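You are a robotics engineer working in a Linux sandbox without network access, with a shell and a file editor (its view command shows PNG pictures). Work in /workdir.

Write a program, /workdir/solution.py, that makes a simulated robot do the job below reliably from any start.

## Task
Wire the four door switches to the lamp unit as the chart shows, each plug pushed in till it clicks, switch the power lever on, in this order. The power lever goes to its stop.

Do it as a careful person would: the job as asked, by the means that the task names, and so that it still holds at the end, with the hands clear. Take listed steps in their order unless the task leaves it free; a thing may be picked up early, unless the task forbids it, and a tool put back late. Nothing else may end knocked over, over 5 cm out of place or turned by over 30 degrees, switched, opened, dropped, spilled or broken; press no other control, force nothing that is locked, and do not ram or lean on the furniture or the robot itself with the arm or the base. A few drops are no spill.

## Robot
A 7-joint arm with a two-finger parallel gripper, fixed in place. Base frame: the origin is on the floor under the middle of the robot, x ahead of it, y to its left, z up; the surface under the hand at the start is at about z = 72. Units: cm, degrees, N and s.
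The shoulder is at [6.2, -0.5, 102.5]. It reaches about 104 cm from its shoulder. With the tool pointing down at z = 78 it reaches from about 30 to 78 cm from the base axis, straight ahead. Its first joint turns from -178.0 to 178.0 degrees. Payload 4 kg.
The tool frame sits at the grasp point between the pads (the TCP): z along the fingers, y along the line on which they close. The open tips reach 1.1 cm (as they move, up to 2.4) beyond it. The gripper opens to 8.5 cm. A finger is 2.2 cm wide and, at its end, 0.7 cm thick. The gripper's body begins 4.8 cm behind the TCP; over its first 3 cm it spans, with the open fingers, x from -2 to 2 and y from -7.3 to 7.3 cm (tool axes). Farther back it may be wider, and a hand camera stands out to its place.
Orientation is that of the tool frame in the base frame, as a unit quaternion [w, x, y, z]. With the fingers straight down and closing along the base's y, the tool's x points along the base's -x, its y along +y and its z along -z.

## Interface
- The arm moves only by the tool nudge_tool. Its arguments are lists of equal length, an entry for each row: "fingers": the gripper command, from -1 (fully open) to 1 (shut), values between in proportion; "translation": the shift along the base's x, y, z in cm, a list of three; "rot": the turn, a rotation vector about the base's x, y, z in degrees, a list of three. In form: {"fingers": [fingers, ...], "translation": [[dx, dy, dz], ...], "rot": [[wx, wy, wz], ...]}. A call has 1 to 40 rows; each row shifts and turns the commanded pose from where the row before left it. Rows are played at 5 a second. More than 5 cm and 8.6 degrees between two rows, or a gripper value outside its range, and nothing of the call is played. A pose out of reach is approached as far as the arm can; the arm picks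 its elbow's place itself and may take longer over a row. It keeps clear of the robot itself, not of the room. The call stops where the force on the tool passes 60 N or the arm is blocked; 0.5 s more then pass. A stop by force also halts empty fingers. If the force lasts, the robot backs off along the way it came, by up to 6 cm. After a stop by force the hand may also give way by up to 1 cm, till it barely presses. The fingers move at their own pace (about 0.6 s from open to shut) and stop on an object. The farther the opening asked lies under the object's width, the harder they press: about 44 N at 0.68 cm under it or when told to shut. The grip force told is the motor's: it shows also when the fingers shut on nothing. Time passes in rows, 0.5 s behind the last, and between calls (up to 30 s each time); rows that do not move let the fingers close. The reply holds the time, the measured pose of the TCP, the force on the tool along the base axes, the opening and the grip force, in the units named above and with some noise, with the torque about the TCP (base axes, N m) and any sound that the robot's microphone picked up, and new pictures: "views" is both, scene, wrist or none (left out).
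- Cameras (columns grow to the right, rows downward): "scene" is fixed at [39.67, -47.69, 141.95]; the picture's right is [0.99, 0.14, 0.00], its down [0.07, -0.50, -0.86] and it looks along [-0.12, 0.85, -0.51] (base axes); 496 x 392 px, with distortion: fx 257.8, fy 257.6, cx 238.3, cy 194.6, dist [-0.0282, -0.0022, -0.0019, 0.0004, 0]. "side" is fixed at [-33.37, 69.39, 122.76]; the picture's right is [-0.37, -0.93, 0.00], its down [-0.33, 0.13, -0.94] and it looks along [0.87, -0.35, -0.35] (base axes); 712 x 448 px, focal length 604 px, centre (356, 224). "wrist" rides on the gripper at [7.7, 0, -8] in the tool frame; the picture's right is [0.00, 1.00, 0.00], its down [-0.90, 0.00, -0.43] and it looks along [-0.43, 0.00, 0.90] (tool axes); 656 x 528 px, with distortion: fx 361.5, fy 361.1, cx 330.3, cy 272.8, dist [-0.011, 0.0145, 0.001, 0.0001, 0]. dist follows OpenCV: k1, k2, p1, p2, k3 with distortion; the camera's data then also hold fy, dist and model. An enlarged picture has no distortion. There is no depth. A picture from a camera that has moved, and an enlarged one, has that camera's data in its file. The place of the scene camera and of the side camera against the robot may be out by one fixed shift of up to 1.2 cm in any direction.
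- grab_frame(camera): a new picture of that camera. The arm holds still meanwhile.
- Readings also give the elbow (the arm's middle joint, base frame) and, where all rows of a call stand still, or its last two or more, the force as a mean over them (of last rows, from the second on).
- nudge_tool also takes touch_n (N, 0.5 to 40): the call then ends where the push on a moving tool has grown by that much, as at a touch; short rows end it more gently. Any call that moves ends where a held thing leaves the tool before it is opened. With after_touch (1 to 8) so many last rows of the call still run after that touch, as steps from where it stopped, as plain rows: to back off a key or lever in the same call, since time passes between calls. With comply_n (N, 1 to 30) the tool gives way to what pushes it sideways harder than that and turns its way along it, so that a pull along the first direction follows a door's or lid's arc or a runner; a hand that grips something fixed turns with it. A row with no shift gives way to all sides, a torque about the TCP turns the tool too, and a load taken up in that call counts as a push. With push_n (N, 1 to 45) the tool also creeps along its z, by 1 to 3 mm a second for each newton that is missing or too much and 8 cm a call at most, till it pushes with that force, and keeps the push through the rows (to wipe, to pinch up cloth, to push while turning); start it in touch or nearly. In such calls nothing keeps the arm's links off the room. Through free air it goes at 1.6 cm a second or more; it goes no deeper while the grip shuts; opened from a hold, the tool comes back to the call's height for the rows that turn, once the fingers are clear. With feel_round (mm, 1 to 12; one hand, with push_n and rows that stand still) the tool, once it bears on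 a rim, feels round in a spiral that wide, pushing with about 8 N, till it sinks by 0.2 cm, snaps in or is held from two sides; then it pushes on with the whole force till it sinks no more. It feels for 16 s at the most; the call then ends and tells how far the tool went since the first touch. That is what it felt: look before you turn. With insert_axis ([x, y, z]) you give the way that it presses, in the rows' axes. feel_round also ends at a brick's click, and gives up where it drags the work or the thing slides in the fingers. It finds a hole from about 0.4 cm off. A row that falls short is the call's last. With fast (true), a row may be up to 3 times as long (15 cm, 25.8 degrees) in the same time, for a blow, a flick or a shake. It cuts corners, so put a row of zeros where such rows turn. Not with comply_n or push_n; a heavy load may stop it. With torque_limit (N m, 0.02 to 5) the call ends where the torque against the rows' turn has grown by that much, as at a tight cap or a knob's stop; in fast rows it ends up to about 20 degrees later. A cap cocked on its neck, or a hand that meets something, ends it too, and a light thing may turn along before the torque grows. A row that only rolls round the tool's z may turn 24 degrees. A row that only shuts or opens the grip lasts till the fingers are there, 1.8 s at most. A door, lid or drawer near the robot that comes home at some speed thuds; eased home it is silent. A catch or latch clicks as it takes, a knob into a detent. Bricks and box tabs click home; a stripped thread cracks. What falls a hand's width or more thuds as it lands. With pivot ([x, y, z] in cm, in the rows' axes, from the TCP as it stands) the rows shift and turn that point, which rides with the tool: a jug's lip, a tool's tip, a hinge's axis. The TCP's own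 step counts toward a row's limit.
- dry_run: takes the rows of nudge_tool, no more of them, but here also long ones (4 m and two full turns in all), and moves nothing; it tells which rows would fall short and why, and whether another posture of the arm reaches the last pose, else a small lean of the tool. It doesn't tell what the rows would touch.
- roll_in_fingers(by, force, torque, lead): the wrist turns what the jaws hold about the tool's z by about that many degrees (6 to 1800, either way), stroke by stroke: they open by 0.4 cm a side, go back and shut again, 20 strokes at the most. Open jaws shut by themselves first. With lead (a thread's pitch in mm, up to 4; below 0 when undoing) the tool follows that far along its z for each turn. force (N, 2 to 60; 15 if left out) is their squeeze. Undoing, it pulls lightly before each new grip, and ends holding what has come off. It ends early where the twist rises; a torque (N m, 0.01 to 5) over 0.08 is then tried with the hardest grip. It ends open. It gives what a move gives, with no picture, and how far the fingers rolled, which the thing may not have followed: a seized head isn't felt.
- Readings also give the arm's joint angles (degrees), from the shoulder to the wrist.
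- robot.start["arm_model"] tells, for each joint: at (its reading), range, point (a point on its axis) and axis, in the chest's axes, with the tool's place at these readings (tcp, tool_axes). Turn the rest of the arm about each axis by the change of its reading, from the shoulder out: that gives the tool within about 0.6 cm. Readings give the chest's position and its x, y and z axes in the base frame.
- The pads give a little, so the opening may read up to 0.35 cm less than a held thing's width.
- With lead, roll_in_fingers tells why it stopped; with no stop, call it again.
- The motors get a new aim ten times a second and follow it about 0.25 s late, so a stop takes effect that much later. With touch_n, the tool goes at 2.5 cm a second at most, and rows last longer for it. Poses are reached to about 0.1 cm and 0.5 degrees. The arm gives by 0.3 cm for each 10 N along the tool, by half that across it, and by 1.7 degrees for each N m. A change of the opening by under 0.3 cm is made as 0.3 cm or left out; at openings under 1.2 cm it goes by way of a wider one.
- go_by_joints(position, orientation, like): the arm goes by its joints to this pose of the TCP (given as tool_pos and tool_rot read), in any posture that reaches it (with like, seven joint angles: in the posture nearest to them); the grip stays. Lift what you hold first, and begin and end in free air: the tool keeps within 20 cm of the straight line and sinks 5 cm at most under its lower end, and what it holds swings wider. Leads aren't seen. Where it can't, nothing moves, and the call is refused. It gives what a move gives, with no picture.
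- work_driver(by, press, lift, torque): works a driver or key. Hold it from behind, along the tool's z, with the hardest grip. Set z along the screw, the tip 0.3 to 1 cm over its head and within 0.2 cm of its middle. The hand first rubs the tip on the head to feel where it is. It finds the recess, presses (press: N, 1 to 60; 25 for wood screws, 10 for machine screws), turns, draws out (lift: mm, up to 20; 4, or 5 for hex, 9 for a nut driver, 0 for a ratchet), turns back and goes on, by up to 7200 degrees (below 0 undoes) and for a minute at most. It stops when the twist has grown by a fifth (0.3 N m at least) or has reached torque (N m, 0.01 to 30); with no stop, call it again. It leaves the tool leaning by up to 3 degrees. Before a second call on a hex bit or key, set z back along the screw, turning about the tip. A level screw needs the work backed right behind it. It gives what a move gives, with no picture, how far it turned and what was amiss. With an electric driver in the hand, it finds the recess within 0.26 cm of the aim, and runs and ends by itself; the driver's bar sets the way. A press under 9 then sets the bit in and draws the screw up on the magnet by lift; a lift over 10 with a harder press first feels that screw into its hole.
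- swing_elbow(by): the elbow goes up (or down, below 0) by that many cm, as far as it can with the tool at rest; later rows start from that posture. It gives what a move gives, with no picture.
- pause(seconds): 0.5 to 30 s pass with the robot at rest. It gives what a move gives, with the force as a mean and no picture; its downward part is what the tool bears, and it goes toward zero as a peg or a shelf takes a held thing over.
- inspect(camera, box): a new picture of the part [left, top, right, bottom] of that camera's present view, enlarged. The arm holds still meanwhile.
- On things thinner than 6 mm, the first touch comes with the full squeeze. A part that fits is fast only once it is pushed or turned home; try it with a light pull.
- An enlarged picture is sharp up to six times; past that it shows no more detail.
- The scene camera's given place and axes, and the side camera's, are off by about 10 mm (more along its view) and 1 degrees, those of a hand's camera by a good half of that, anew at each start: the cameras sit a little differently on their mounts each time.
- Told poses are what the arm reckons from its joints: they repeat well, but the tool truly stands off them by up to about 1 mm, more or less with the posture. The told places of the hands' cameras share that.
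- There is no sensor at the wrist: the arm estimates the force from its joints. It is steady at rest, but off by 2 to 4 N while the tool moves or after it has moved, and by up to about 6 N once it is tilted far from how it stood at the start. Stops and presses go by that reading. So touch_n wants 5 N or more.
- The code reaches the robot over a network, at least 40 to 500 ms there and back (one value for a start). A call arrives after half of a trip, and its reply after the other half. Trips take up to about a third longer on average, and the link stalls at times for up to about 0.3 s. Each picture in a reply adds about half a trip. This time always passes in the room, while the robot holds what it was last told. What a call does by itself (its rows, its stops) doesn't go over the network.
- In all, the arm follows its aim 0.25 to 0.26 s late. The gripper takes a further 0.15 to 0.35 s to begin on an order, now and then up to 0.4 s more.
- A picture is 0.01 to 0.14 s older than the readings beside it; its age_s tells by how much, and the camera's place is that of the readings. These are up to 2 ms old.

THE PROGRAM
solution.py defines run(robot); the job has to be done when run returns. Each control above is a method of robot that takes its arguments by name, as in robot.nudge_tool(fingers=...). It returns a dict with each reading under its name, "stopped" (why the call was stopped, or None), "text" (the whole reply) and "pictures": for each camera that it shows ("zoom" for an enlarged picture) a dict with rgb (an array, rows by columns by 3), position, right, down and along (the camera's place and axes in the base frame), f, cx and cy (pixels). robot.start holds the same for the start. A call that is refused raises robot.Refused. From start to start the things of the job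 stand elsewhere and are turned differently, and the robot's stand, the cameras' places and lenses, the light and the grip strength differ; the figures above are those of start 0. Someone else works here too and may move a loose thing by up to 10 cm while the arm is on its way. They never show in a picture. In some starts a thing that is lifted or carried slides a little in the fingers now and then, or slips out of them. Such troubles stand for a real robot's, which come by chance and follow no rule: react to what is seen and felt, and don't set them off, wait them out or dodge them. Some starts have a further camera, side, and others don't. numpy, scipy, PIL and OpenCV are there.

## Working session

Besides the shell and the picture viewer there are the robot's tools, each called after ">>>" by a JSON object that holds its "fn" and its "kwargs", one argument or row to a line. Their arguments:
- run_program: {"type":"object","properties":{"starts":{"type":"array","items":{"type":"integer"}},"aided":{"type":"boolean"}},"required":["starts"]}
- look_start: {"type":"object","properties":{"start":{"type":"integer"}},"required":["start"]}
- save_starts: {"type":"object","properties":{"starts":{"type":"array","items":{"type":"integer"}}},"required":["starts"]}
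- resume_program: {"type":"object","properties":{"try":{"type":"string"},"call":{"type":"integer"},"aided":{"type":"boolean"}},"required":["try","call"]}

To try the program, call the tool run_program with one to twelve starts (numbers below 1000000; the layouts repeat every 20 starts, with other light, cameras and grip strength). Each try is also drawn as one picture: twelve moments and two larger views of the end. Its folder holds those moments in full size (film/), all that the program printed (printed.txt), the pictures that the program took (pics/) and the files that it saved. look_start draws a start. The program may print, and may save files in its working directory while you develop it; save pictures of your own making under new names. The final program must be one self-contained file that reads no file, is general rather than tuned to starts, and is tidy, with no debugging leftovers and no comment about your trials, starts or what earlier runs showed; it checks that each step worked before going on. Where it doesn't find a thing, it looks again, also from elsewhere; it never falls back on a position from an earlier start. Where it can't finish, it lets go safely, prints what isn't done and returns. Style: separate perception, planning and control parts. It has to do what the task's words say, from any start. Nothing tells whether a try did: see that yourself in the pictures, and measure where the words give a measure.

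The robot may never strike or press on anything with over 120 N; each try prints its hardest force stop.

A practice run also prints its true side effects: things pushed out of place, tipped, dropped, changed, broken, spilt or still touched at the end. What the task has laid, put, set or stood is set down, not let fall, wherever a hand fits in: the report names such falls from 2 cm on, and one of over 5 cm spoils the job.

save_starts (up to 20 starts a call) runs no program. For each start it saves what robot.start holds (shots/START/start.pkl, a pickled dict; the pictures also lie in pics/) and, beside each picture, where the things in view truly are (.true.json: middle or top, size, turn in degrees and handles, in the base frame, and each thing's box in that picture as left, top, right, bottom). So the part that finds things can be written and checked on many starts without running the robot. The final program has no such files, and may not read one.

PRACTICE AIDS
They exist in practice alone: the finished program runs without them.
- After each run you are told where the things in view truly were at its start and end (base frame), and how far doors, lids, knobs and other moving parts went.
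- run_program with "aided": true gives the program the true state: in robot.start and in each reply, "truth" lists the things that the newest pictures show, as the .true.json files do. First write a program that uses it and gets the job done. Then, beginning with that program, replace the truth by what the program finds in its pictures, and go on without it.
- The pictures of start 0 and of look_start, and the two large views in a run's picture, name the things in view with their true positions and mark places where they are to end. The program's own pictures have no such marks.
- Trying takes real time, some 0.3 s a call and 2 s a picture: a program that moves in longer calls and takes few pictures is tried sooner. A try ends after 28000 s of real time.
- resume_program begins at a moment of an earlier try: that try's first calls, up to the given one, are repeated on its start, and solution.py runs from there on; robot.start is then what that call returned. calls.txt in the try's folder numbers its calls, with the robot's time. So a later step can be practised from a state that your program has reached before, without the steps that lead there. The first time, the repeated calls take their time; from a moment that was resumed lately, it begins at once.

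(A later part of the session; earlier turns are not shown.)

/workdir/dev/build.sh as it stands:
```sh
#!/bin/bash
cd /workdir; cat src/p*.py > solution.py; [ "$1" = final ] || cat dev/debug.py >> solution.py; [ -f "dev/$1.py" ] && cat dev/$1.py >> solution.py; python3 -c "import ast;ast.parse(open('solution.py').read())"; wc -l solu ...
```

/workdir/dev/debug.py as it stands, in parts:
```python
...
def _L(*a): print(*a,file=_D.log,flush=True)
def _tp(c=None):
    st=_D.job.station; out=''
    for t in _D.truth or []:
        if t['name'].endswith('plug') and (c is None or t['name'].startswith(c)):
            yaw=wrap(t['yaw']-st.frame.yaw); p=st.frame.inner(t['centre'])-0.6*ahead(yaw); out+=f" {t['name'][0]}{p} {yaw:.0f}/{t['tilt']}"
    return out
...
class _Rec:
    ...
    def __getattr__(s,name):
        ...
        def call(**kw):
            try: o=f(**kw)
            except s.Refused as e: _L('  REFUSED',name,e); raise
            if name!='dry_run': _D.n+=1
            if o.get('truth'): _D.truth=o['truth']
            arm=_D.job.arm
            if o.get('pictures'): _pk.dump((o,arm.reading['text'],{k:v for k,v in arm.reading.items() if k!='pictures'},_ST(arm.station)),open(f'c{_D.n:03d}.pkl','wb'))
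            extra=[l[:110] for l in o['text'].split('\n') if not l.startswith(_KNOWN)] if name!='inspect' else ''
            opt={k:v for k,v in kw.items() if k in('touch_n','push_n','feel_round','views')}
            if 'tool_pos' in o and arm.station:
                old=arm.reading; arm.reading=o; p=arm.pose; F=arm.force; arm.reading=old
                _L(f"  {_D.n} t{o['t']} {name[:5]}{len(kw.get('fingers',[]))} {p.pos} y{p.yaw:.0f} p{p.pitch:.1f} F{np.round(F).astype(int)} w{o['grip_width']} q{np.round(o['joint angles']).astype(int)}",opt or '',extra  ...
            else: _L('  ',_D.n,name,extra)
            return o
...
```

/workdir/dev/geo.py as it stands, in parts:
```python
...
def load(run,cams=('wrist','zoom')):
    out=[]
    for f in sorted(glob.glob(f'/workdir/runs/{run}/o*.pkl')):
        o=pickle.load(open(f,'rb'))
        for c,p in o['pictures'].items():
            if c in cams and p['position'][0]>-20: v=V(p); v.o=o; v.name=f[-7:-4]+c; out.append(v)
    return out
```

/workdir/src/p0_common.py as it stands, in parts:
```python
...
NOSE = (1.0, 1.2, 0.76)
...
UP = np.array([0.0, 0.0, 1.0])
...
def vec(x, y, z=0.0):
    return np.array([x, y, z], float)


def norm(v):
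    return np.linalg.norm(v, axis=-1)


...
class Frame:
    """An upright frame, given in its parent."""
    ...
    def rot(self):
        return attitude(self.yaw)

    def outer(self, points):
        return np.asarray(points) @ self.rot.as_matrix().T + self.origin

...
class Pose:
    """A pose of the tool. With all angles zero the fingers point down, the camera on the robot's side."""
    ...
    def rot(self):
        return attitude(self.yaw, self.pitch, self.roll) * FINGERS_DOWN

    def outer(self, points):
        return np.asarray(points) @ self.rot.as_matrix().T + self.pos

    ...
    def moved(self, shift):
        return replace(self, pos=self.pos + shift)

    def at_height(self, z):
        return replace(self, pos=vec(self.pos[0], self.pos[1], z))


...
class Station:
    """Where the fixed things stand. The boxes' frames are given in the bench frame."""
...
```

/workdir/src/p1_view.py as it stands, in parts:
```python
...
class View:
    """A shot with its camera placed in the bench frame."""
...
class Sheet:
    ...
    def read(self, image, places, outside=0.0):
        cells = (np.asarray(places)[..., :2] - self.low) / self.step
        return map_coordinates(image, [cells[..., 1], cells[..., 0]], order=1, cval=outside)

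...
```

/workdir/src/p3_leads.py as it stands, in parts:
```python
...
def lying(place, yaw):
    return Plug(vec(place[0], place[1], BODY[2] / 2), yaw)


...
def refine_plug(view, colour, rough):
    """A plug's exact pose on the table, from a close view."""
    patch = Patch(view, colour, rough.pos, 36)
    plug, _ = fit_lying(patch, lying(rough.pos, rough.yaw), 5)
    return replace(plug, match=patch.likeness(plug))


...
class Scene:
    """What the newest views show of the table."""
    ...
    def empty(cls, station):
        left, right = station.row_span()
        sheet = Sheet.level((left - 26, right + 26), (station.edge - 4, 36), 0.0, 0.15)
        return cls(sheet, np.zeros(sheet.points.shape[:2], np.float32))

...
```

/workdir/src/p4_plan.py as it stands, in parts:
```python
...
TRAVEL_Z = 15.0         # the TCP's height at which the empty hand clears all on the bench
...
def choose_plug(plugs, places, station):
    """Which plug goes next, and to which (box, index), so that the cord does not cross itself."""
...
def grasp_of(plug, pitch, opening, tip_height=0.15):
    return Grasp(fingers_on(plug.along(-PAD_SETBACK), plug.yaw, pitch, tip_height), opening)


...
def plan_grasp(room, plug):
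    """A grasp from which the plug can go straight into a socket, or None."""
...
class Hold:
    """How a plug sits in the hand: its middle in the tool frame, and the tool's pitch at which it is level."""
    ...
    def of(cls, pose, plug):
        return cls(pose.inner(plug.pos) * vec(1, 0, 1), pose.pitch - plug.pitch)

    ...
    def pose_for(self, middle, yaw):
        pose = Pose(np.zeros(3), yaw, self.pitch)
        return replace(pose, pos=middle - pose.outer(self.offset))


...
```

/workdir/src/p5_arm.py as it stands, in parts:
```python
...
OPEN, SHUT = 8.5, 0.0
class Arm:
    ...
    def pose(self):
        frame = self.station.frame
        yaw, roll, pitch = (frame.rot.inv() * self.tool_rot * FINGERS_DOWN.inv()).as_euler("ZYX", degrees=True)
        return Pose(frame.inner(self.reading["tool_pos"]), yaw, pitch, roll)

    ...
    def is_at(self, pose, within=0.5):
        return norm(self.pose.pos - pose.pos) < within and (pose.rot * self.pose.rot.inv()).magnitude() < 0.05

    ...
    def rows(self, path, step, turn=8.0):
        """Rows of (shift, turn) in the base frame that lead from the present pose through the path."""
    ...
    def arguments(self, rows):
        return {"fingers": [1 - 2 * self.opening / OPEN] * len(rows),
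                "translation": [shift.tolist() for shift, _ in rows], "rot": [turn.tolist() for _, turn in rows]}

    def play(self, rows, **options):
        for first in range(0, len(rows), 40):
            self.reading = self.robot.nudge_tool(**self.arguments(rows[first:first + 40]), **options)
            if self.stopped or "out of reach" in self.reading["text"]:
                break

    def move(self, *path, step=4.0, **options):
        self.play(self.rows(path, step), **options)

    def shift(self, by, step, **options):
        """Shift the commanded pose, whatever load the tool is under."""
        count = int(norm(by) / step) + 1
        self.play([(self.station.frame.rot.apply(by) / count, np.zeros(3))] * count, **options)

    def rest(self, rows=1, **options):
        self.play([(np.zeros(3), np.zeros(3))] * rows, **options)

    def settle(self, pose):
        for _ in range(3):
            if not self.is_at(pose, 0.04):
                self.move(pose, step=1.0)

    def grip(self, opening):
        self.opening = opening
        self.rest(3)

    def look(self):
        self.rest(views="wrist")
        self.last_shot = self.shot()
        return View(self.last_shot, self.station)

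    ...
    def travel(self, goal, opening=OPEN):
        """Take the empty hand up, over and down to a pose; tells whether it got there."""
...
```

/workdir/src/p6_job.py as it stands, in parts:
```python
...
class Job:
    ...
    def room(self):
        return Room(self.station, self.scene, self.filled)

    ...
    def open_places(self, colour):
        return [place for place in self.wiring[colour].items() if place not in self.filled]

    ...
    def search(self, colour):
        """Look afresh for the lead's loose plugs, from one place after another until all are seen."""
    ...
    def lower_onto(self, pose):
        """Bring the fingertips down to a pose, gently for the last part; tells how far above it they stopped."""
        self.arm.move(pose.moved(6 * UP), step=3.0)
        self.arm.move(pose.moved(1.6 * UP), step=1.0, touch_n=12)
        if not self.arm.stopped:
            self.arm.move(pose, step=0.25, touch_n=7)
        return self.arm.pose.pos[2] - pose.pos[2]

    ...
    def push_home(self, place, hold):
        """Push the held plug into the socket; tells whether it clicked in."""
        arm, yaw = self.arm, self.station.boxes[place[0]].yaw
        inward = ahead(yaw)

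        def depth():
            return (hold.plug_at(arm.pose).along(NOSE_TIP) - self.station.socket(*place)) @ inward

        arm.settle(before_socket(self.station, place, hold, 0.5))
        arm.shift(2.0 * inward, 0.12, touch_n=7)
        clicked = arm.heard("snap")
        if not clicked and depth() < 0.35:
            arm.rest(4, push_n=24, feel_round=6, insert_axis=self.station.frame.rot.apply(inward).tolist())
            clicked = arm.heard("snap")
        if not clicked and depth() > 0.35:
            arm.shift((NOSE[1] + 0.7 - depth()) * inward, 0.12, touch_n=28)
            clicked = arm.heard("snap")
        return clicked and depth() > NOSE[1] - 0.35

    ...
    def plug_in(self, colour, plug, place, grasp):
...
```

```bash
cd /workdir/runs/010_start26; cut -c1-190 log.txt | sed -n 1,90p
```

```text
  1 t16.7 go_by0 [ 0.05  8.   36.  ] y-0 p-0.1 F[0 0 1] w8.51 q[  11   22  -58   84 -161  -85  -24]  
  2 t17.7 nudge2 [-0.04  7.99 36.01] y-0 p-0.1 F[0 1 0] w8.51 q[  11   22  -58   84 -161  -85  -25]  
  3 t18.5 nudge1 [-0.04  7.99 36.01] y-0 p-0.1 F[0 1 0] w8.51 q[  11   22  -58   84 -161  -85  -25] {'views': 'wrist'} 
  4 t21.0 nudge8 [-21.22  -4.7   16.3 ] y0 p10.2 F[0 0 1] w8.51 q[  44   37  -44  100 -139  -50  -60]  
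  5 t21.8 nudge1 [-21.18  -4.68  16.33] y0 p10.2 F[0 0 1] w8.51 q[  44   37  -44  100 -139  -50  -60] {'views': 'wrist'} 
  6 t23.9 nudge7 [-0.07 -4.32 16.32] y-0 p10.2 F[ 0 -1 -2] w8.51 q[  11   34  -49  108 -141  -44  -34]  
  7 t24.6 nudge1 [-0.1  -4.3  16.34] y-0 p10.3 F[ 0 -1 -2] w8.51 q[  11   34  -49  108 -141  -44  -35] {'views': 'wrist'} 
  8 t27.0 nudge8 [-5.25 -6.25 14.15] y-40 p29.5 F[-1 -1  0] w8.51 q[  73   27    5  122 -123  -29 -114]  
  9 t27.8 nudge1 [-5.24 -6.3  14.14] y-40 p29.4 F[ 0 -1  0] w8.51 q[  73   27    5  122 -123  -29 -114] {'views': 'wrist'} 
  10 t28.6 nudge1 [-5.34 -6.31 15.02] y-40 p29.4 F[-1  0 -1] w8.51 q[  72   26    4  122 -125  -30 -111]  
  11 t31.9 nudge13 [ 1.42 -1.63 16.91] y40 p0.2 F[-2  0  1] w8.51 q[   9   47  -60   91 -136  -67    6]  
  12 t32.6 nudge1 [ 1.43 -1.64 16.93] y40 p0.2 F[-1  0  1] w8.51 q[   9   47  -60   91 -136  -67    6] {'views': 'wrist'} 
  13 t34.7 nudge6 [-15.94  -6.65  14.14] y40 p30.2 F[1 1 0] w8.51 q[  27   30  -36  127 -113   -3  -37]  
  14 t35.5 nudge1 [-15.91  -6.61  14.1 ] y40 p30.3 F[2 2 1] w8.51 q[  27   30  -37  127 -113   -3  -36] {'views': 'wrist'} 
  15 t36.3 nudge1 [-15.89  -6.63  14.99] y40 p30.1 F[2 0 2] w8.51 q[  22   31  -44  126 -115   -7  -34]  
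  16 t39.5 nudge13 [-22.57  -1.96  16.9 ] y-40 p0.0 F[0 0 0] w8.51 q[  51   42  -33   82 -156  -62  -83]  
  17 t40.3 nudge1 [-22.57  -1.98  16.91] y-40 p0.0 F[0 0 1] w8.51 q[  51   42  -33   82 -156  -62  -83] {'views': 'wrist'} 
  18 t42.3 nudge7 [-10.56  -9.13  22.88] y-0 p10.2 F[ 1  1 -1] w8.51 q[  24   22  -49  108 -152  -51  -41]  
  19 t43.1 nudge1 [-10.6   -9.12  22.85] y-0 p10.1 F[ 1  1 -1] w8.51 q[  24   22  -49  108 -152  -51  -41] {'views': 'wrist'} 
= calibrate [, 0.01] 
  20 t47.7 nudge6 [-11.02  -2.14  36.48] y-0 p39.7 F[ 1  1 -1] w8.51 q[  18    5  -49  110 -148  -33  -43]  
  21 t48.4 nudge1 [-11.02  -2.16  36.48] y-0 p39.8 F[ 1  0 -1] w8.51 q[  18    5  -49  110 -148  -33  -43] {'views': 'wrist'} 
  22 t51.0 nudge8 [-27.38 -10.86  23.52] y0 p-9.8 F[ 0  0 -1] w8.51 q[  50   42  -50   77 -156  -81  -53]  
  23 t51.8 nudge1 [-27.38 -10.86  23.51] y0 p-9.8 F[ 0  0 -1] w8.51 q[  50   42  -50   77 -156  -81  -53] {'views': 'wrist'} 
  24 t55.3 nudge9 [  4.43 -10.89  23.51] y0 p-9.8 F[0 1 0] w8.51 q[   6   34  -53   92 -154  -77  -19]  
  25 t56.1 nudge1 [  4.38 -10.88  23.52] y-0 p-9.7 F[0 0 0] w8.51 q[   6   34  -53   92 -154  -77  -19] {'views': 'wrist'} 
  26 t60.1 nudge12 [-35.36   4.04  22.6 ] y-0 p-0.1 F[0 1 0] w8.51 q[  65   58  -43   40 -145  -90  -47]  
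  27 t60.9 nudge1 [-35.34   4.04  22.62] y-0 p-0.2 F[0 1 0] w8.51 q[  65   58  -43   40 -145  -90  -47] {'views': 'wrist'} 
  28 t66.2 nudge13 [12.35  6.25 23.21] y-0 p-5.2 F[0 0 0] w8.51 q[  16   53  -46   54 -145  -90   -6]  
  29 t67.0 nudge1 [12.36  6.25 23.23] y0 p-5.1 F[0 0 0] w8.51 q[  16   53  -46   54 -145  -90   -6] {'views': 'wrist'} 
  30 t69.8 nudge6 [  4.38 -10.96  23.5 ] y-0 p-9.7 F[0 2 0] w8.51 q[   6   34  -52   92 -155  -77  -18]  
  31 t70.5 nudge1 [  4.39 -10.92  23.49] y-0 p-9.8 F[0 2 0] w8.51 q[   6   34  -52   92 -155  -77  -18] {'views': 'wrist'} 
= search [Plug([  2.86 -16.23   0.65] y-112 p0.0 m0.98), Plug([  4.51 -12.03   0.65] y-112 p0.0 m0.98)] | true w[  4.6  -11.94   0.6 ] -112/90 w[  2.91 -16.18   0.6 ] -112/90
= plan_grasp Grasp(Pose([  3.85 -11.76   2.71] y-112 p10) o3.0) 
> plug_in  white Plug([  4.51 -12.03   0.65] y-112 p0.0 m0.98) [door, 2] Grasp(Pose([  3.85 -11.76   2.71] y-112 p10) o3.0)
  32 t75.3 nudge17 [  3.83 -11.66  15.08] y-112 p9.9 F[-2  0  0] w2.99 q[  34   28  -16  108 -158  -51 -130]  
  33 t76.1 nudge1 [  3.83 -11.66  15.1 ] y-112 p9.9 F[-2  0  0] w2.99 q[  34   28  -16  108 -158  -51 -130] {'views': 'wrist'} 
= refine_plug Plug([  4.6  -11.9    0.65] y-113 p0.0 m0.99) | true w[  4.6  -11.94   0.6 ] -112/90 w[  2.91 -16.18   0.6 ] -112/90
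= beside_plug False 
  34 t77.4 nudge3 [  3.94 -11.59   8.69] y-113 p10.0 F[-1 -1  1] w2.99 q[  36   35  -13  112 -154  -41 -135]  
  35 t79.8 nudge5 [  3.95 -11.64   4.25] y-113 p9.8 F[ 0 -1  0] w2.99 q[  38   40  -10  113 -151  -34 -139] {'touch_n': 12} 
  36 t81.7 nudge7 [  3.97 -11.6    2.73] y-113 p10.3 F[-1  0  1] w2.99 q[  40   42   -9  113 -150  -32 -141] {'touch_n': 7} 
= lower_onto 0.02 
  37 t83.3 nudge3 [  3.97 -11.59   2.76] y-113 p10.3 F[-1  0  1] w1.61 q[  40   42   -9  113 -150  -32 -141]  
= pick Hold([-0.32 -0.    2.2 ] p10.3) | true w[  4.68 -11.86   0.7 ] -113/90 w[  2.91 -16.18   0.6 ] -112/90
   38 inspect 
= check_hold Hold([-0.28 -0.    2.16] p11.8) | true w[  4.68 -11.86   0.7 ] -113/90 w[  2.91 -16.18   0.6 ] -112/90
  39 t85.1 nudge4 [  4.   -11.68   8.62] y-113 p10.3 F[0 0 0] w1.61 q[  37   35  -13  112 -154  -41 -136]  
  40 t95.3 nudge16 [-19.96 -11.69   8.53] y0 p10.2 F[ 0  1 -1] w1.61 q[  49   39  -38  116 -125  -36  -80] {'touch_n': 15} 
   41 inspect 
= check_hold Hold([-0.35 -0.    2.32] p8.4) | true w[-19.89 -10.94   6.4 ] -1/90 w[  2.3  -17.33   0.8 ] 90/90
  42 t98.3 nudge10 [-19.99  -4.11   6.44] y0 p7.2 F[1 1 0] w1.61 q[  44   49  -40  100 -129  -44  -66]  
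  43 t99.1 nudge1 [-20.08  -3.67   6.58] y0 p6.7 F[0 1 0] w1.61 q[  44   50  -41   99 -130  -45  -65]  
  44 t99.9 nudge1 [-19.95  -3.61   6.43] y0 p6.7 F[-1  0  2] w1.61 q[  44   50  -41   99 -130  -45  -65]  
  45 t100.7 nudge1 [-19.94  -3.63   6.55] y-0 p7.2 F[-1  0 -1] w1.61 q[  44   49  -40   99 -129  -44  -66]  
  46 t104.1 nudge17 [-19.98  -2.52   6.48] y-0 p6.8 F[-1  2 -1] w1.61 q[  44   50  -41   97 -130  -46  -64] {'touch_n': 7} ['stopped in row 14: the force on the tool changed by as much as wa
  47 t106.9 nudge11 [-19.99  -2.39   6.52] y-0 p6.1 F[  1 -17   4] w1.61 q[  44   51  -41   96 -131  -47  -63] {'touch_n': 28} 
= push_home False 
  48 t108.9 nudge7 [-19.94  -3.27   6.57] y-0 p7.2 F[0 1 0] w1.61 q[  44   50  -40   99 -129  -44  -66]  
  49 t110.2 nudge4 [-20.04  -4.19   6.48] y0 p6.7 F[-2  0  1] w1.61 q[  44   49  -41  100 -130  -44  -66]  
  50 t111.0 nudge1 [-20.04  -3.66   6.44] y0 p7.0 F[-1  0 -1] w1.61 q[  45   50  -40   99 -129  -44  -66]  
  51 t111.8 nudge1 [-19.94  -3.69   6.46] y0 p6.7 F[1 0 0] w1.61 q[  44   50  -41   99 -130  -44  -65]  
  52 t112.6 nudge1 [-19.94  -3.62   6.58] y-0 p7.2 F[-1  0  1] w1.61 q[  44   49  -40   99 -129  -44  -66]  
  53 t116.1 nudge17 [-19.97  -2.52   6.49] y-0 p6.9 F[-1  2 -1] w1.61 q[  44   50  -41   97 -130  -45  -64] {'touch_n': 7} ['stopped in row 15: the force on the tool changed by as much as wa
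  54 t118.9 nudge11 [-19.98  -2.38   6.52] y-0 p5.9 F[  3 -17   4] w1.61 q[  44   51  -41   95 -131  -47  -63] {'touch_n': 28} 
= push_home False 
  55 t120.9 nudge7 [-19.92  -3.27   6.65] y-0 p7.2 F[0 0 0] w1.61 q[  44   50  -40   99 -130  -45  -66]  
> put_down  Hold([-0.39  0.    2.36] p6.9)
  56 t125.0 nudge9 [-19.95 -11.69   8.73] y-0 p6.8 F[-1  0  0] w1.61 q[  46   41  -41  113 -130  -40  -74] {'touch_n': 12} 
  57 t128.6 nudge15 [-19.99 -11.67   2.91] y-0 p6.7 F[0 2 2] w1.61 q[  51   46  -33  114 -121  -32  -82] {'touch_n': 7} 
  58 t130.4 nudge3 [-19.99 -11.68   2.91] y-0 p6.7 F[0 1 1] w2.75 q[  51   46  -33  114 -121  -32  -82]  
  59 t132.4 nudge7 [-19.97 -11.74  15.  ] y-0 p6.8 F[2 0 0] w2.75 q[  41   35  -48  109 -139  -48  -66]  
= put_down None 
= plug_in False | true w[-19.55 -10.87   0.8 ] -3/76 w[  2.05 -17.66   0.8 ] 56/90
  60 t134.6 nudge8 [  4.41 -10.83  23.55] y0 p-10.1 F[-2  0  0] w8.51 q[   4   37  -57   92 -152  -79  -21]  
  61 t135.3 nudge1 [  4.4  -10.81  23.53] y-0 p-10.1 F[-2  0  0] w8.51 q[   4   37  -57   92 -152  -79  -21] {'views': 'wrist'} 
= search [Plug([  0.76 -17.13   0.65] y-112 p0.0 m0.90), Plug([-19.94 -10.83   0.65] y-4 p0.0 m0.87)] | true w[-19.55 -10.87   0.8 ] -3/76 w[  2.05 -17.66   0.8 ] 56/90
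= plan_grasp Grasp(Pose([  0.1  -16.86   2.71] y-112 p10) o3.0) 
> plug_in  white Plug([  0.76 -17.13   0.65] y-112 p0.0 m0.90) [lamp, 0] Grasp(Pose([  0.1  -16.86   2.71] y-112 p10) o3.0)
  62 t140.8 nudge17 [  0.05 -16.9   15.11] y-112 p10.4 F[0 0 0] w2.99 q[  34   24  -23  117 -156  -49 -140]  
  63 t141.6 nudge1 [  0.06 -16.9   15.11] y-112 p10.3 F[0 0 0] w2.99 q[  34   24  -23  117 -156  -49 -140] {'views': 'wrist'} 
= refine_plug Plug([  1.04 -17.19   0.65] y-111 p0.0 m0.92) | true w[-19.55 -10.87   0.8 ] -3/76 w[  2.05 -17.66   0.8 ] 56/90
= beside_plug False 
  64 t143.0 nudge3 [  0.36 -17.01   8.64] y-111 p10.0 F[-1  0  0] w2.99 q[  37   32  -19  121 -149  -38 -146]  
  65 t145.3 nudge5 [  0.41 -16.89   4.29] y-111 p9.9 F[0 1 0] w2.99 q[  41   38  -14  123 -144  -30 -151] {'touch_n': 12} 
  66 t147.3 nudge7 [  0.3  -16.93   2.7 ] y-111 p9.9 F[-1  0  0] w2.99 q[  43   40  -12  124 -142  -27 -154] {'touch_n': 7} 
= lower_onto -0.01 
  67 t148.8 nudge3 [  0.3  -16.91   2.71] y-111 p9.9 F[-1  0  0] w1.32 q[  43   40  -12  124 -142  -27 -154]  
  68 t150.4 nudge3 [  0.32 -16.93   2.71] y-111 p9.9 F[-1 -1  0] w2.97 q[  43   40  -12  124 -142  -27 -153]  
  69 t152.4 nudge7 [  0.32 -16.93  15.06] y-111 p9.8 F[ 0 -2 -1] w2.97 q[  34   24  -23  118 -156  -48 -139]  
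```

View /workdir/runs/010_start26/film.png

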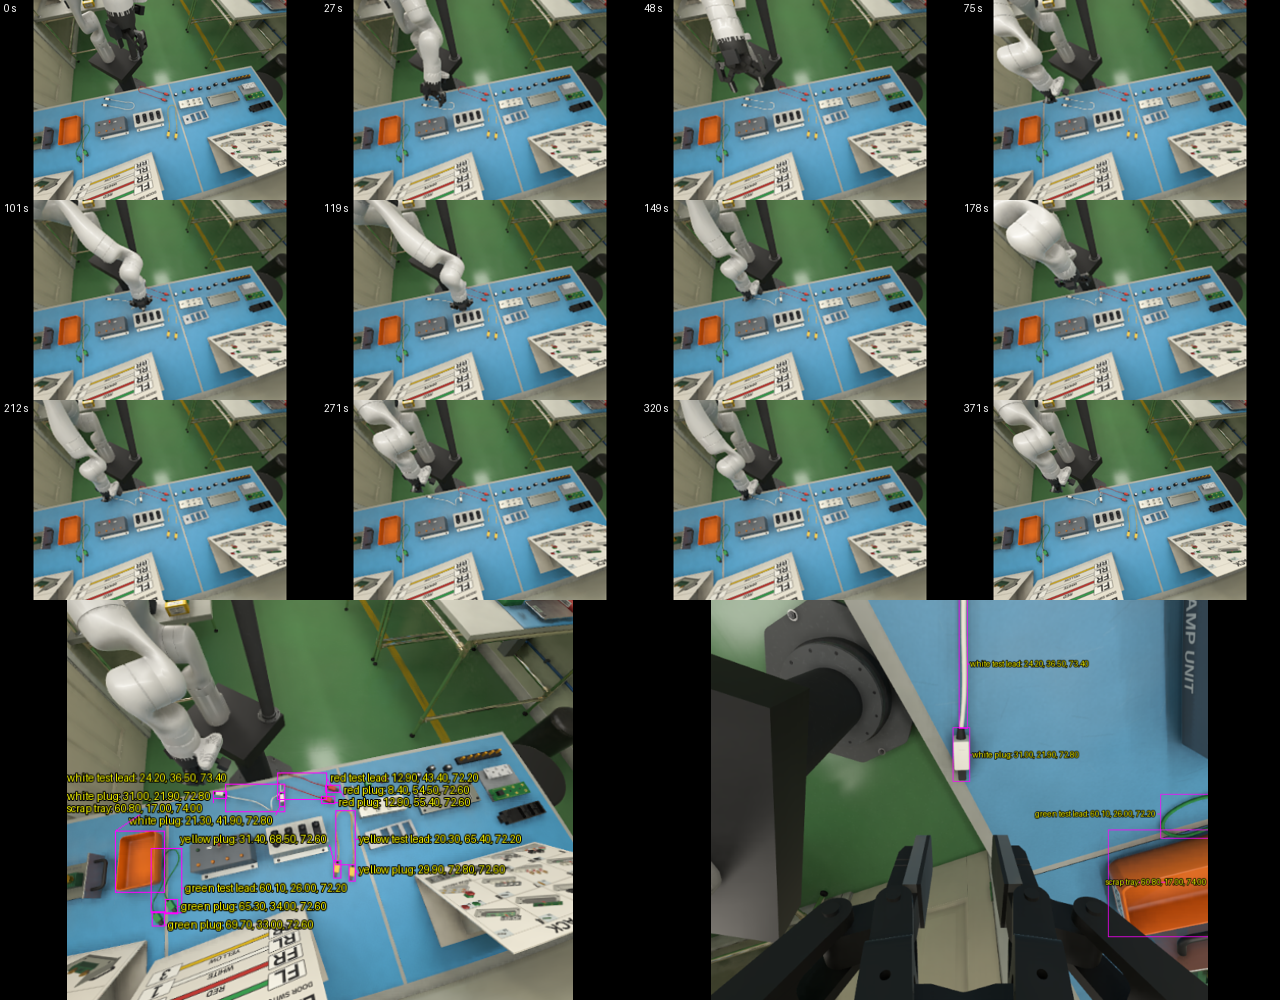

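```bash
cd /workdir/runs/010_start26; ls | head -80 | tr '\n' ' '; sed -n 44,49p calls.txt | cut -c1-400; python3 - <<'E'
import pickle,cv2,numpy as np
ims=[]
for n in (33,63):
    o=pickle.load(open(f'c{n:03d}.pkl','rb'))[0]; im=o['pictures']['wrist']['rgb'][...,::-1]
    ims.append(cv2.resize(im[80:260,250:410],None,fx=3,fy=3,interpolation=cv2.INTER_CUBIC))
for n in (38,41):
    o=pickle.load(open(f'c{n:03d}.pkl','rb'))[0]; im=o['pictures']['zoom']['rgb'][...,::-1]; print(im.shape)
    ims.append(cv2.resize(im,(671,540)))
cv2.imwrite('/tmp/a.png',np.vstack([np.hstack([ims[0],ims[2]]),np.hstack([ims[1],ims[3]])]))
print([t for t in o['truth'] if 'white' in t['name']])
E
```

```text
c003.pkl c005.pkl c007.pkl c009.pkl c012.pkl c014.pkl c017.pkl c019.pkl c021.pkl c023.pkl c025.pkl c027.pkl c029.pkl c031.pkl c033.pkl c038.pkl c041.pkl c061.pkl c063.pkl c071.pkl c073.pkl c081.pkl c083.pkl c091.pkl c093.pkl c101.pkl c103.pkl c111.pkl c113.pkl c121.pkl c123.pkl c131.pkl c133.pkl c141.pkl c143.pkl c151.pkl c153.pkl c161.pkl c163.pkl calls.txt film film.png log.txt pics printed.txt solution.py 44 99.9 s nudge_tool
45 100.7 s nudge_tool
46 104.1 s nudge_tool
47 106.9 s nudge_tool
48 108.9 s nudge_tool
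49 110.2 s nudge_tool
(527, 656, 3)
(527, 656, 3)
[{'name': 'white test lead', 'centre': [24.1, 36.7, 74.4], 'corners': [[16.2, 38.8, 76.6], [29.9, 24.1, 72.8], [29.9, 24.1, 72.8], [26.2, 42.4, 75.2]], 'top_z': 78.4}, {'name': 'white plug', 'centre': [20.9, 42.1, 78.4], 'size': [1.6, 1.3, 3.8], 'yaw': -46.0, 'tilt': 90, 'foot_top_z': [77.7, 79.1]}, {'name': 'white plug', 'centre': [31.2, 21.9, 72.8], 'size': [1.6, 1.3, 3.8], 'yaw': 45.0, 'tilt': 90, 'foot_top_z': [72.0, 73.6]}, {'name': 'white guide frame', 'centre': [6.0, 71.1, 74.1], 'size': [15.5, 5.1, 4.2], 'yaw': -47.0, 'tilt': 0, 'foot_top_z': [72.0, 76.2]}]
```

View /tmp/a.png

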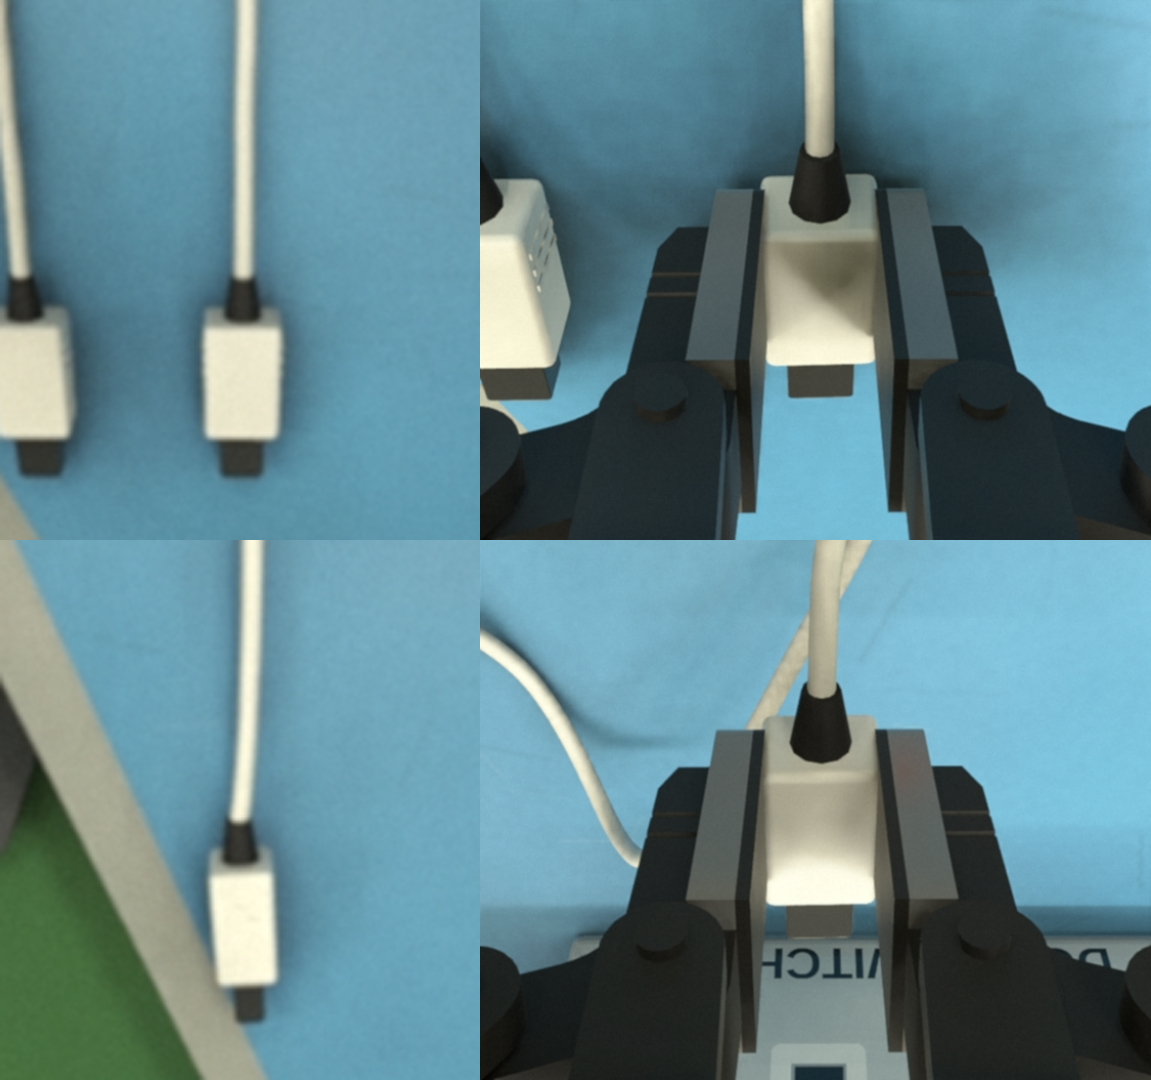

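```bash
cd /workdir; python3 - <<'E'
s=open('src/p6_job.py').read()
s=s.replace("arm.shift((NOSE[1] + 0.7 - depth()) * inward, 0.12, touch_n=28)","arm.shift(3.2 * inward, 0.15, touch_n=28)")
open('src/p6_job.py','w').write(s)
s=open('src/p5_arm.py').read()
s=s.replace('''        for _ in range(3):
            if not self.is_at(pose, 0.04):
                self.move(pose, step=1.0)
''','''        """Close in on a pose. The corrections are damped, as the joints overshoot on tiny steps."""
        self.move(pose, step=1.0)
        for _ in range(2):
            if not self.is_at(pose, 0.06):
                self.play([(0.6 * shift, 0.6 * turn) for shift, turn in self.rows([pose], 1.0)])
''')
open('src/p5_arm.py','w').write(s)
s=open('dev/debug.py').read()
s=s.replace("""out+=f" {t['name'][0]}{p} {yaw:.0f}/{t['tilt']}\"""","""out+=f" {t['name'][0]}{p} {yaw:.0f}/{t['tilt']}h{t['foot_top_z'][1]-t['foot_top_z'][0]:.1f}\"""")
s=s.replace("""F{np.round(F).astype(int)} w{o['grip_width']} q{np.round(o['joint angles']).astype(int)}",""","""r{p.roll:.0f} F{np.round(F).astype(int)} w{o['grip_width']} q{' '.join(str(round(q)) for q in o['joint angles'])}",""")
s+='''
def _resume(robot,run,n,filled=None):
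    d=_pk.load(open(f'/workdir/runs/{run}/c{n:03d}.pkl','rb')); st=d[3]
    robot.start=dict(robot.start); robot.start.setdefault('pictures',{}).setdefault('wrist',d[0]['pictures'].get('wrist'))
    job=Job(robot); job.arm.station=Station(Frame(*st['frame']),{k:Frame(*v) for k,v in st['boxes'].items()},st['edge'],st['mount'])
    job.arm.opening=robot.start['grip_width']; job.arm.look()
    job.wiring={'green':{'door':0,'lamp':1},'red':{'door':1,'lamp':3},'white':{'door':2,'lamp':0},'yellow':{'door':3,'lamp':2}}
    job.scene=Scene.empty(job.station); job.filled=dict(filled or {}); return job
'''
open('dev/debug.py','w').write(s)
E
cat > dev/e1.py <<'E'
def _run(robot):
    job=_resume(robot,'010_start26',31); arm=job.arm
    job.last_seen['white']=vec(4,-12)
    plugs=job.search('white'); plug,place=choose_plug(plugs,job.open_places('white'),job.station)
    job.plug_in('white',plug,place,plan_grasp(job.room(),plug))
    plugs=job.search('white'); plug=plugs[0]
    g=plan_grasp(job.room(),plug); arm.travel(g.pose.at_height(TRAVEL_Z),3.0); arm.look(); _L(_tp('white'))
E
dev/build.sh e1
```

```text
1655 solution.py
```

>>> {"fn": "resume_program", "kwargs": {
  "try": "010_start26",
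  "call": 31,
  "aided": true
}}

```text
start 26: the program crashed; ended at 71 s after 1 calls; force stops 0; side effects: none; picture: runs/011_start26/film.png
truly, at the start (base frame, cm): green test lead middle [60.1, 26.0, 72.2]; green plug middle [65.3, 34.0, 72.6], turned -13.0 degrees; green plug middle [69.7, 33.0, 72.6], turned -13.0 degrees; red test lead middle [12.9, 43.4, 72.2]; red plug middle [8.4, 54.5, 72.6], turned 11.0 degrees; red plug middle [12.9, 55.4, 72.6], turned 11.0 degrees; white test lead middle [30.7, 33.0, 72.2]; white plug middle [37.3, 23.1, 72.6], turned -157.0 degrees; white plug middle [33.1, 21.3, 72.6], turned -157.0 degrees; yellow test lead middle [20.3, 65.4, 72.2]; yellow plug middle [29.9, 72.8, 72.6], turned -71.0 degrees; yellow plug middle [31.4, 68.5, 72.6], turned -71.0 degrees; power lever middle [43.5, 37.4, 81.1], turned to -22.0 degrees (shut -22.0, open 22.0); round mirror knob middle [5.3, 59.7, 72.8], turned -45.0 degrees
truly, at the end (base frame, cm): green test lead middle [60.1, 26.0, 72.2]; green plug middle [65.3, 34.0, 72.6], turned -13.0 degrees; green plug middle [69.7, 33.0, 72.6], turned -13.0 degrees; red test lead middle [12.9, 43.4, 72.2]; red plug middle [8.4, 54.5, 72.6], turned 11.0 degrees; red plug middle [12.9, 55.4, 72.6], turned 11.0 degrees; white test lead middle [30.7, 33.0, 72.2]; white plug middle [37.3, 23.1, 72.6], turned -157.0 degrees; white plug middle [33.1, 21.3, 72.6], turned -157.0 degrees; yellow test lead middle [20.3, 65.4, 72.2]; yellow plug middle [29.9, 72.8, 72.6], turned -71.0 degrees; yellow plug middle [31.4, 68.5, 72.6], turned -71.0 degrees; power lever middle [43.5, 37.4, 81.1], turned to -22.0 degrees (shut -22.0, open 22.0); scrap tray middle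 [60.8, 17.0, 74.0], turned -45.0 degrees
truly, parts that move: power lever turns from -22 (shut) to 22 (open) degrees: -22 at the start, -22 to -22 on the way, -22 at the end
real 0 cpu 1
Traceback (most recent call last):
  File "solution.py", line 1638, in run
    try: _run(_Rec(robot))
         ~~~~^^^^^^^^^^^^^
  File "solution.py", line 1650, in _run
    job=_resume(robot,'010_start26',31); arm=job.arm
  File "solution.py", line 1646, in _resume
    job.arm.opening=robot.start['grip_width']; job.arm.look()
                                               ~~~~~~~~~~~~^^
  File "solution.py", line 1226, in look
    self.rest(views="wrist")
    ~~~~~~~~~^^^^^^^^^^^^^^^
  File "solution.py", line 1212, in rest
    self.play([(np.zeros(3), np.zeros(3))] * rows, **options)
    ~~~~~~~~~^^^^^^^^^^^^^^^^^^^^^^^^^^^^^^^^^^^^^^^^^^^^^^^^
  File "solution.py", line 1199, in play
    self.reading = self.robot.nudge_tool(**self.arguments(rows[first:first + 40]), **options)
                   ~~~~~~~~~~~~~~~~~~~~~^^^^^^^^^^^^^^^^^^^^^^^^^^^^^^^^^^^^^^^^^^^^^^^^^^^^^
  File "solution.py", line 1595, in call
    try: o=f(**kw)
           ~^^^^^^
Refused: -1.0023529411764707 is not a number from -1 to 1
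```

```bash
cd /workdir; sed -i "s/job.arm.opening=robot.start\['grip_width'\]/job.arm.opening=min(8.5,robot.start['grip_width'])/" dev/debug.py; dev/build.sh e1
```

```text
1655 solution.py
```

>>> {"fn": "resume_program", "kwargs": {
  "try": "010_start26",
  "call": 31,
  "aided": true
}}

```text
start 26: the program ran to its end; ended at 136 s after 33 calls; force stops 0; side effects: none; picture: runs/012_start26/film.png
truly, at the start (base frame, cm): green test lead middle [60.1, 26.0, 72.2]; green plug middle [65.3, 34.0, 72.6], turned -13.0 degrees; green plug middle [69.7, 33.0, 72.6], turned -13.0 degrees; red test lead middle [12.9, 43.4, 72.2]; red plug middle [8.4, 54.5, 72.6], turned 11.0 degrees; red plug middle [12.9, 55.4, 72.6], turned 11.0 degrees; white test lead middle [30.7, 33.0, 72.2]; white plug middle [37.3, 23.1, 72.6], turned -157.0 degrees; white plug middle [33.1, 21.3, 72.6], turned -157.0 degrees; yellow test lead middle [20.3, 65.4, 72.2]; yellow plug middle [29.9, 72.8, 72.6], turned -71.0 degrees; yellow plug middle [31.4, 68.5, 72.6], turned -71.0 degrees; power lever middle [43.5, 37.4, 81.1], turned to -22.0 degrees (shut -22.0, open 22.0); round mirror knob middle [5.3, 59.7, 72.8], turned -45.0 degrees
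truly, at the end (base frame, cm): green test lead middle [60.1, 26.0, 72.2]; green plug middle [65.3, 34.0, 72.6], turned -13.0 degrees; green plug middle [69.7, 33.0, 72.6], turned -13.0 degrees; red test lead middle [12.9, 43.4, 72.2]; red plug middle [8.4, 54.5, 72.6], turned 11.0 degrees; red plug middle [12.9, 55.4, 72.6], turned 11.0 degrees; white test lead middle [27.2, 38.5, 73.8]; white plug middle [27.8, 49.0, 76.2], turned -45.0 degrees; white plug middle [32.4, 22.7, 72.6], turned -151.0 degrees; yellow test lead middle [20.3, 65.4, 72.2]; yellow plug middle [29.9, 72.8, 72.6], turned -71.0 degrees; yellow plug middle [31.4, 68.5, 72.6], turned -71.0 degrees; power lever middle [43.5, 37.4, 81.1], turned to -22.0 degrees (shut -22.0, open 22.0); scrap tray middle [60.8, 17.0, 74.0], turned -45.0 degrees
truly, parts that move: power lever turns from -22 (shut) to 22 (open) degrees: -22 at the start, -22 to -22 on the way, -22 at the end
real 53 cpu 3
```

```bash
cd /workdir; cut -c1-220 runs/012_start26/log.txt | tail -24
```

```text
  16 t102.4 nudge1 [-20.04  -3.66   6.37] y-0 p7.8 r-0 F[-1  0 -1] w1.61 q45 49 -40 100 -128 -43 -67  
  17 t103.2 nudge1 [-20.04  -3.66   6.38] y-0 p7.8 r-0 F[ 0  0 -1] w1.61 q45 49 -40 100 -128 -43 -67  
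  18 t106.3 nudge17 [-19.94  -2.47   6.37] y-0 p7.9 r-0 F[-2  3 -1] w1.61 q44 50 -40 98 -128 -44 -66 {'touch_n': 7} ['stopped in row 13: the force on the tool changed by as much as was asked; the commanded pose now lies 
  19 t110.1 nudge22 [-19.97  -2.18   6.41] y-0 p6.7 r-0 F[ 2 -1  0] w1.61 q44 51 -41 96 -130 -46 -64 {'touch_n': 28} ['stopped in row 16: the force on the tool changed by as much as was asked; the commanded pose now lies
= push_home False 
  20 t112.1 nudge7 [-20.05  -4.09   6.42] y-0 p7.9 r0 F[-1 -1  0] w1.61 q45 49 -40 101 -128 -43 -68  
  21 t113.5 nudge4 [-19.99  -4.13   6.37] y0 p7.3 r-0 F[-1  0  0] w1.61 q45 49 -40 100 -128 -44 -67  
  22 t114.2 nudge1 [-19.89  -3.58   6.48] y-0 p7.9 r0 F[-1  0  0] w1.61 q44 49 -40 100 -128 -43 -67  
  23 t115.0 nudge1 [-20.03  -3.58   6.37] y-0 p7.9 r0 F[ 0  0 -1] w1.61 q45 49 -40 100 -128 -43 -67  
  24 t118.1 nudge17 [-19.94  -2.54   6.36] y-0 p8.1 r0 F[-2  3 -2] w1.61 q44 50 -40 98 -128 -44 -66 {'touch_n': 7} ['stopped in row 12: the force on the tool changed by as much as was asked; the commanded pose now lies o
  25 t122.3 nudge22 [-19.94  -1.84   6.37] y0 p7.2 r-0 F[ 3 -4  1] w1.61 q44 51 -41 96 -130 -46 -64 {'touch_n': 28} ['heard: snap', 'stopped in row 18: the force on the tool changed by as much as was asked; the commanded
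= push_home True 
  26 t123.3 nudge2 [-19.94  -1.85   6.35] y-0 p7.7 r0 F[ 2 -2  1] w1.61 q44 51 -40 97 -129 -45 -64  
  27 t124.0 nudge1 [-19.94  -1.85   6.35] y-0 p7.7 r0 F[ 1 -1  2] w1.61 q44 51 -40 97 -129 -45 -64  
  28 t125.8 nudge3 [-20.03  -1.74   6.38] y-0 p7.7 r0 F[ 0 -1  0] w2.75 q44 51 -40 96 -129 -45 -64  
  29 t127.4 nudge5 [-19.99  -1.8   14.99] y-0 p7.8 r0 F[-1  0 -1] w2.75 q41 44 -47 92 -137 -55 -57  
= plug_in True | true w[-19.88  -1.18   4.2 ] 0/88h1.5 w[  1.4  -15.75   0.6 ] -106/90h1.3
  30 t129.6 nudge8 [  4.37 -10.84  23.55] y-0 p-9.6 r0 F[0 1 0] w8.51 q4 36 -57 92 -152 -78 -21  
  31 t130.3 nudge1 [  4.39 -10.84  23.55] y-0 p-9.7 r0 F[0 1 0] w8.51 q4 36 -57 92 -152 -79 -21 {'views': 'wrist'} 
= search [Plug([  1.36 -15.78   0.65] y-104 p0.0 m0.99)] | true w[-19.88  -1.18   4.2 ] 0/88h1.5 w[  1.4  -15.75   0.6 ] -106/90h1.3
= plan_grasp Grasp(Pose([  0.66 -15.61   2.71] y-104 p10) o3.0) 
  32 t135.0 nudge16 [  0.75 -15.58  14.97] y-104 p10.2 r-0 F[-2  0  0] w2.99 q33 25 -24 116 -154 -48 -133  
  33 t135.8 nudge1 [  0.75 -15.57  14.99] y-104 p10.2 r-0 F[-1  0  0] w2.99 q33 25 -24 116 -154 -48 -133 {'views': 'wrist'} 
 w[-19.88  -1.18   4.2 ] 0/88h1.5 w[  1.4  -15.75   0.6 ] -106/90h1.3
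```

```bash
cd /workdir; sed -i "s/arm.shift(3.2 \* inward, 0.15, touch_n=28)/arm.shift(4.0 * inward, 0.15, touch_n=38)/" src/p6_job.py
cat > dev/e1.py <<'E'
SIDE=+1
def _run(robot):
    job=_resume(robot,'010_start26',63); arm=job.arm
    view=View(arm.last_shot,job.station)
    seen=refine_plug(view,'white',lying((1.04,-17.19),-111))
    g=grasp_of(seen,10,3.0,0.85)
    job.lower_onto(g.pose); arm.grip(SHUT)
    hold=Hold.of(arm.pose,replace(seen,pos=vec(*seen.pos[:2],0.8)))
    arm.move(hold.pose_for(vec(*seen.pos[:2],3.0),seen.yaw),hold.pose_for(vec(-3,-11,3.0),-20),step=1.5)
    arm.look(); _L(_tp('white'))
    def rolled(z,roll):
        pose=Pose(np.zeros(3),-20,hold.pitch,roll); return replace(pose,pos=vec(-3,-11,z)-pose.outer(hold.offset))
    path=[rolled(3.0,SIDE*r) for r in (17,34,52)]
    _L(robot.dry_run(**arm.arguments(arm.rows(path,2.0))))
    arm.move(*path,step=2.0); arm.look(); _L(_tp('white'))
    arm.move(rolled(0.6,SIDE*52),step=0.25,touch_n=6); arm.look(); _L(_tp('white'))
    here=arm.pose; arm.opening=2.0
    arm.move(here.moved(0.45*UP),step=0.15); arm.rest(2); arm.look(); _L(_tp('white'))
    here=arm.pose; back=here.moved(here.rot.apply([0,0,-4.0]))
    arm.move(back,step=0.7); arm.look(); _L(_tp('white'))
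    arm.move(Pose(back.pos+8*UP,-20,10)); arm.look(); _L(_tp('white'))
    job.last_seen['white']=vec(-3,-11)
    plugs=job.search('white'); plug=min(plugs,key=lambda p:norm(p.pos-vec(-3,-11)))
    job.plug_in('white',plug,('lamp',0),plan_grasp(job.room(),plug)); arm.look(); _L(_tp('white'))
E
dev/build.sh e1
```

```text
1672 solution.py
```

>>> {"fn": "resume_program", "kwargs": {
  "try": "010_start26",
  "call": 63,
  "aided": true
}}

```text
start 26: the program ran to its end; ended at 189 s after 31 calls; force stops 0; side effects: none; picture: runs/013_start26/film.png
truly, at the start (base frame, cm): green test lead middle [60.1, 26.0, 72.2]; green plug middle [65.3, 34.0, 72.6], turned -13.0 degrees; green plug middle [69.7, 33.0, 72.6], turned -13.0 degrees; red test lead middle [12.9, 43.4, 72.2]; red plug middle [8.4, 54.5, 72.6], turned 11.0 degrees; red plug middle [12.9, 55.4, 72.6], turned 11.0 degrees; white test lead middle [30.7, 33.0, 72.2]; white plug middle [37.3, 23.1, 72.6], turned -157.0 degrees; white plug middle [33.1, 21.3, 72.6], turned -157.0 degrees; yellow test lead middle [20.3, 65.4, 72.2]; yellow plug middle [29.9, 72.8, 72.6], turned -71.0 degrees; yellow plug middle [31.4, 68.5, 72.6], turned -71.0 degrees; power lever middle [43.5, 37.4, 81.1], turned to -22.0 degrees (shut -22.0, open 22.0); round mirror knob middle [5.3, 59.7, 72.8], turned -45.0 degrees
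truly, at the end (base frame, cm): green test lead middle [60.1, 26.0, 72.2]; green plug middle [65.3, 34.0, 72.6], turned -13.0 degrees; green plug middle [69.7, 33.0, 72.6], turned -13.0 degrees; red test lead middle [12.9, 43.4, 72.2]; red plug middle [8.4, 54.5, 72.6], turned 11.0 degrees; red plug middle [12.9, 55.4, 72.6], turned 11.0 degrees; white test lead middle [23.8, 37.1, 73.4]; white plug middle [21.3, 41.9, 72.8], turned -49.0 degrees; white plug middle [34.0, 27.6, 73.0], turned 88.0 degrees; yellow test lead middle [20.3, 65.4, 72.2]; yellow plug middle [29.9, 72.8, 72.6], turned -71.0 degrees; yellow plug middle [31.4, 68.5, 72.6], turned -71.0 degrees; power lever middle [43.5, 37.4, 81.1], turned to -22.0 degrees (shut -22.0, open 22.0); scrap tray middle [60.8, 17.0, 74.0], turned -45.0 degrees; round mirror knob middle [5.3, 59.7, 72.8], turned -45.0 degrees
truly, parts that move: power lever turns from -22 (shut) to 22 (open) degrees: -22 at the start, -22 to -22 on the way, -22 at the end
real 39 cpu 2
```

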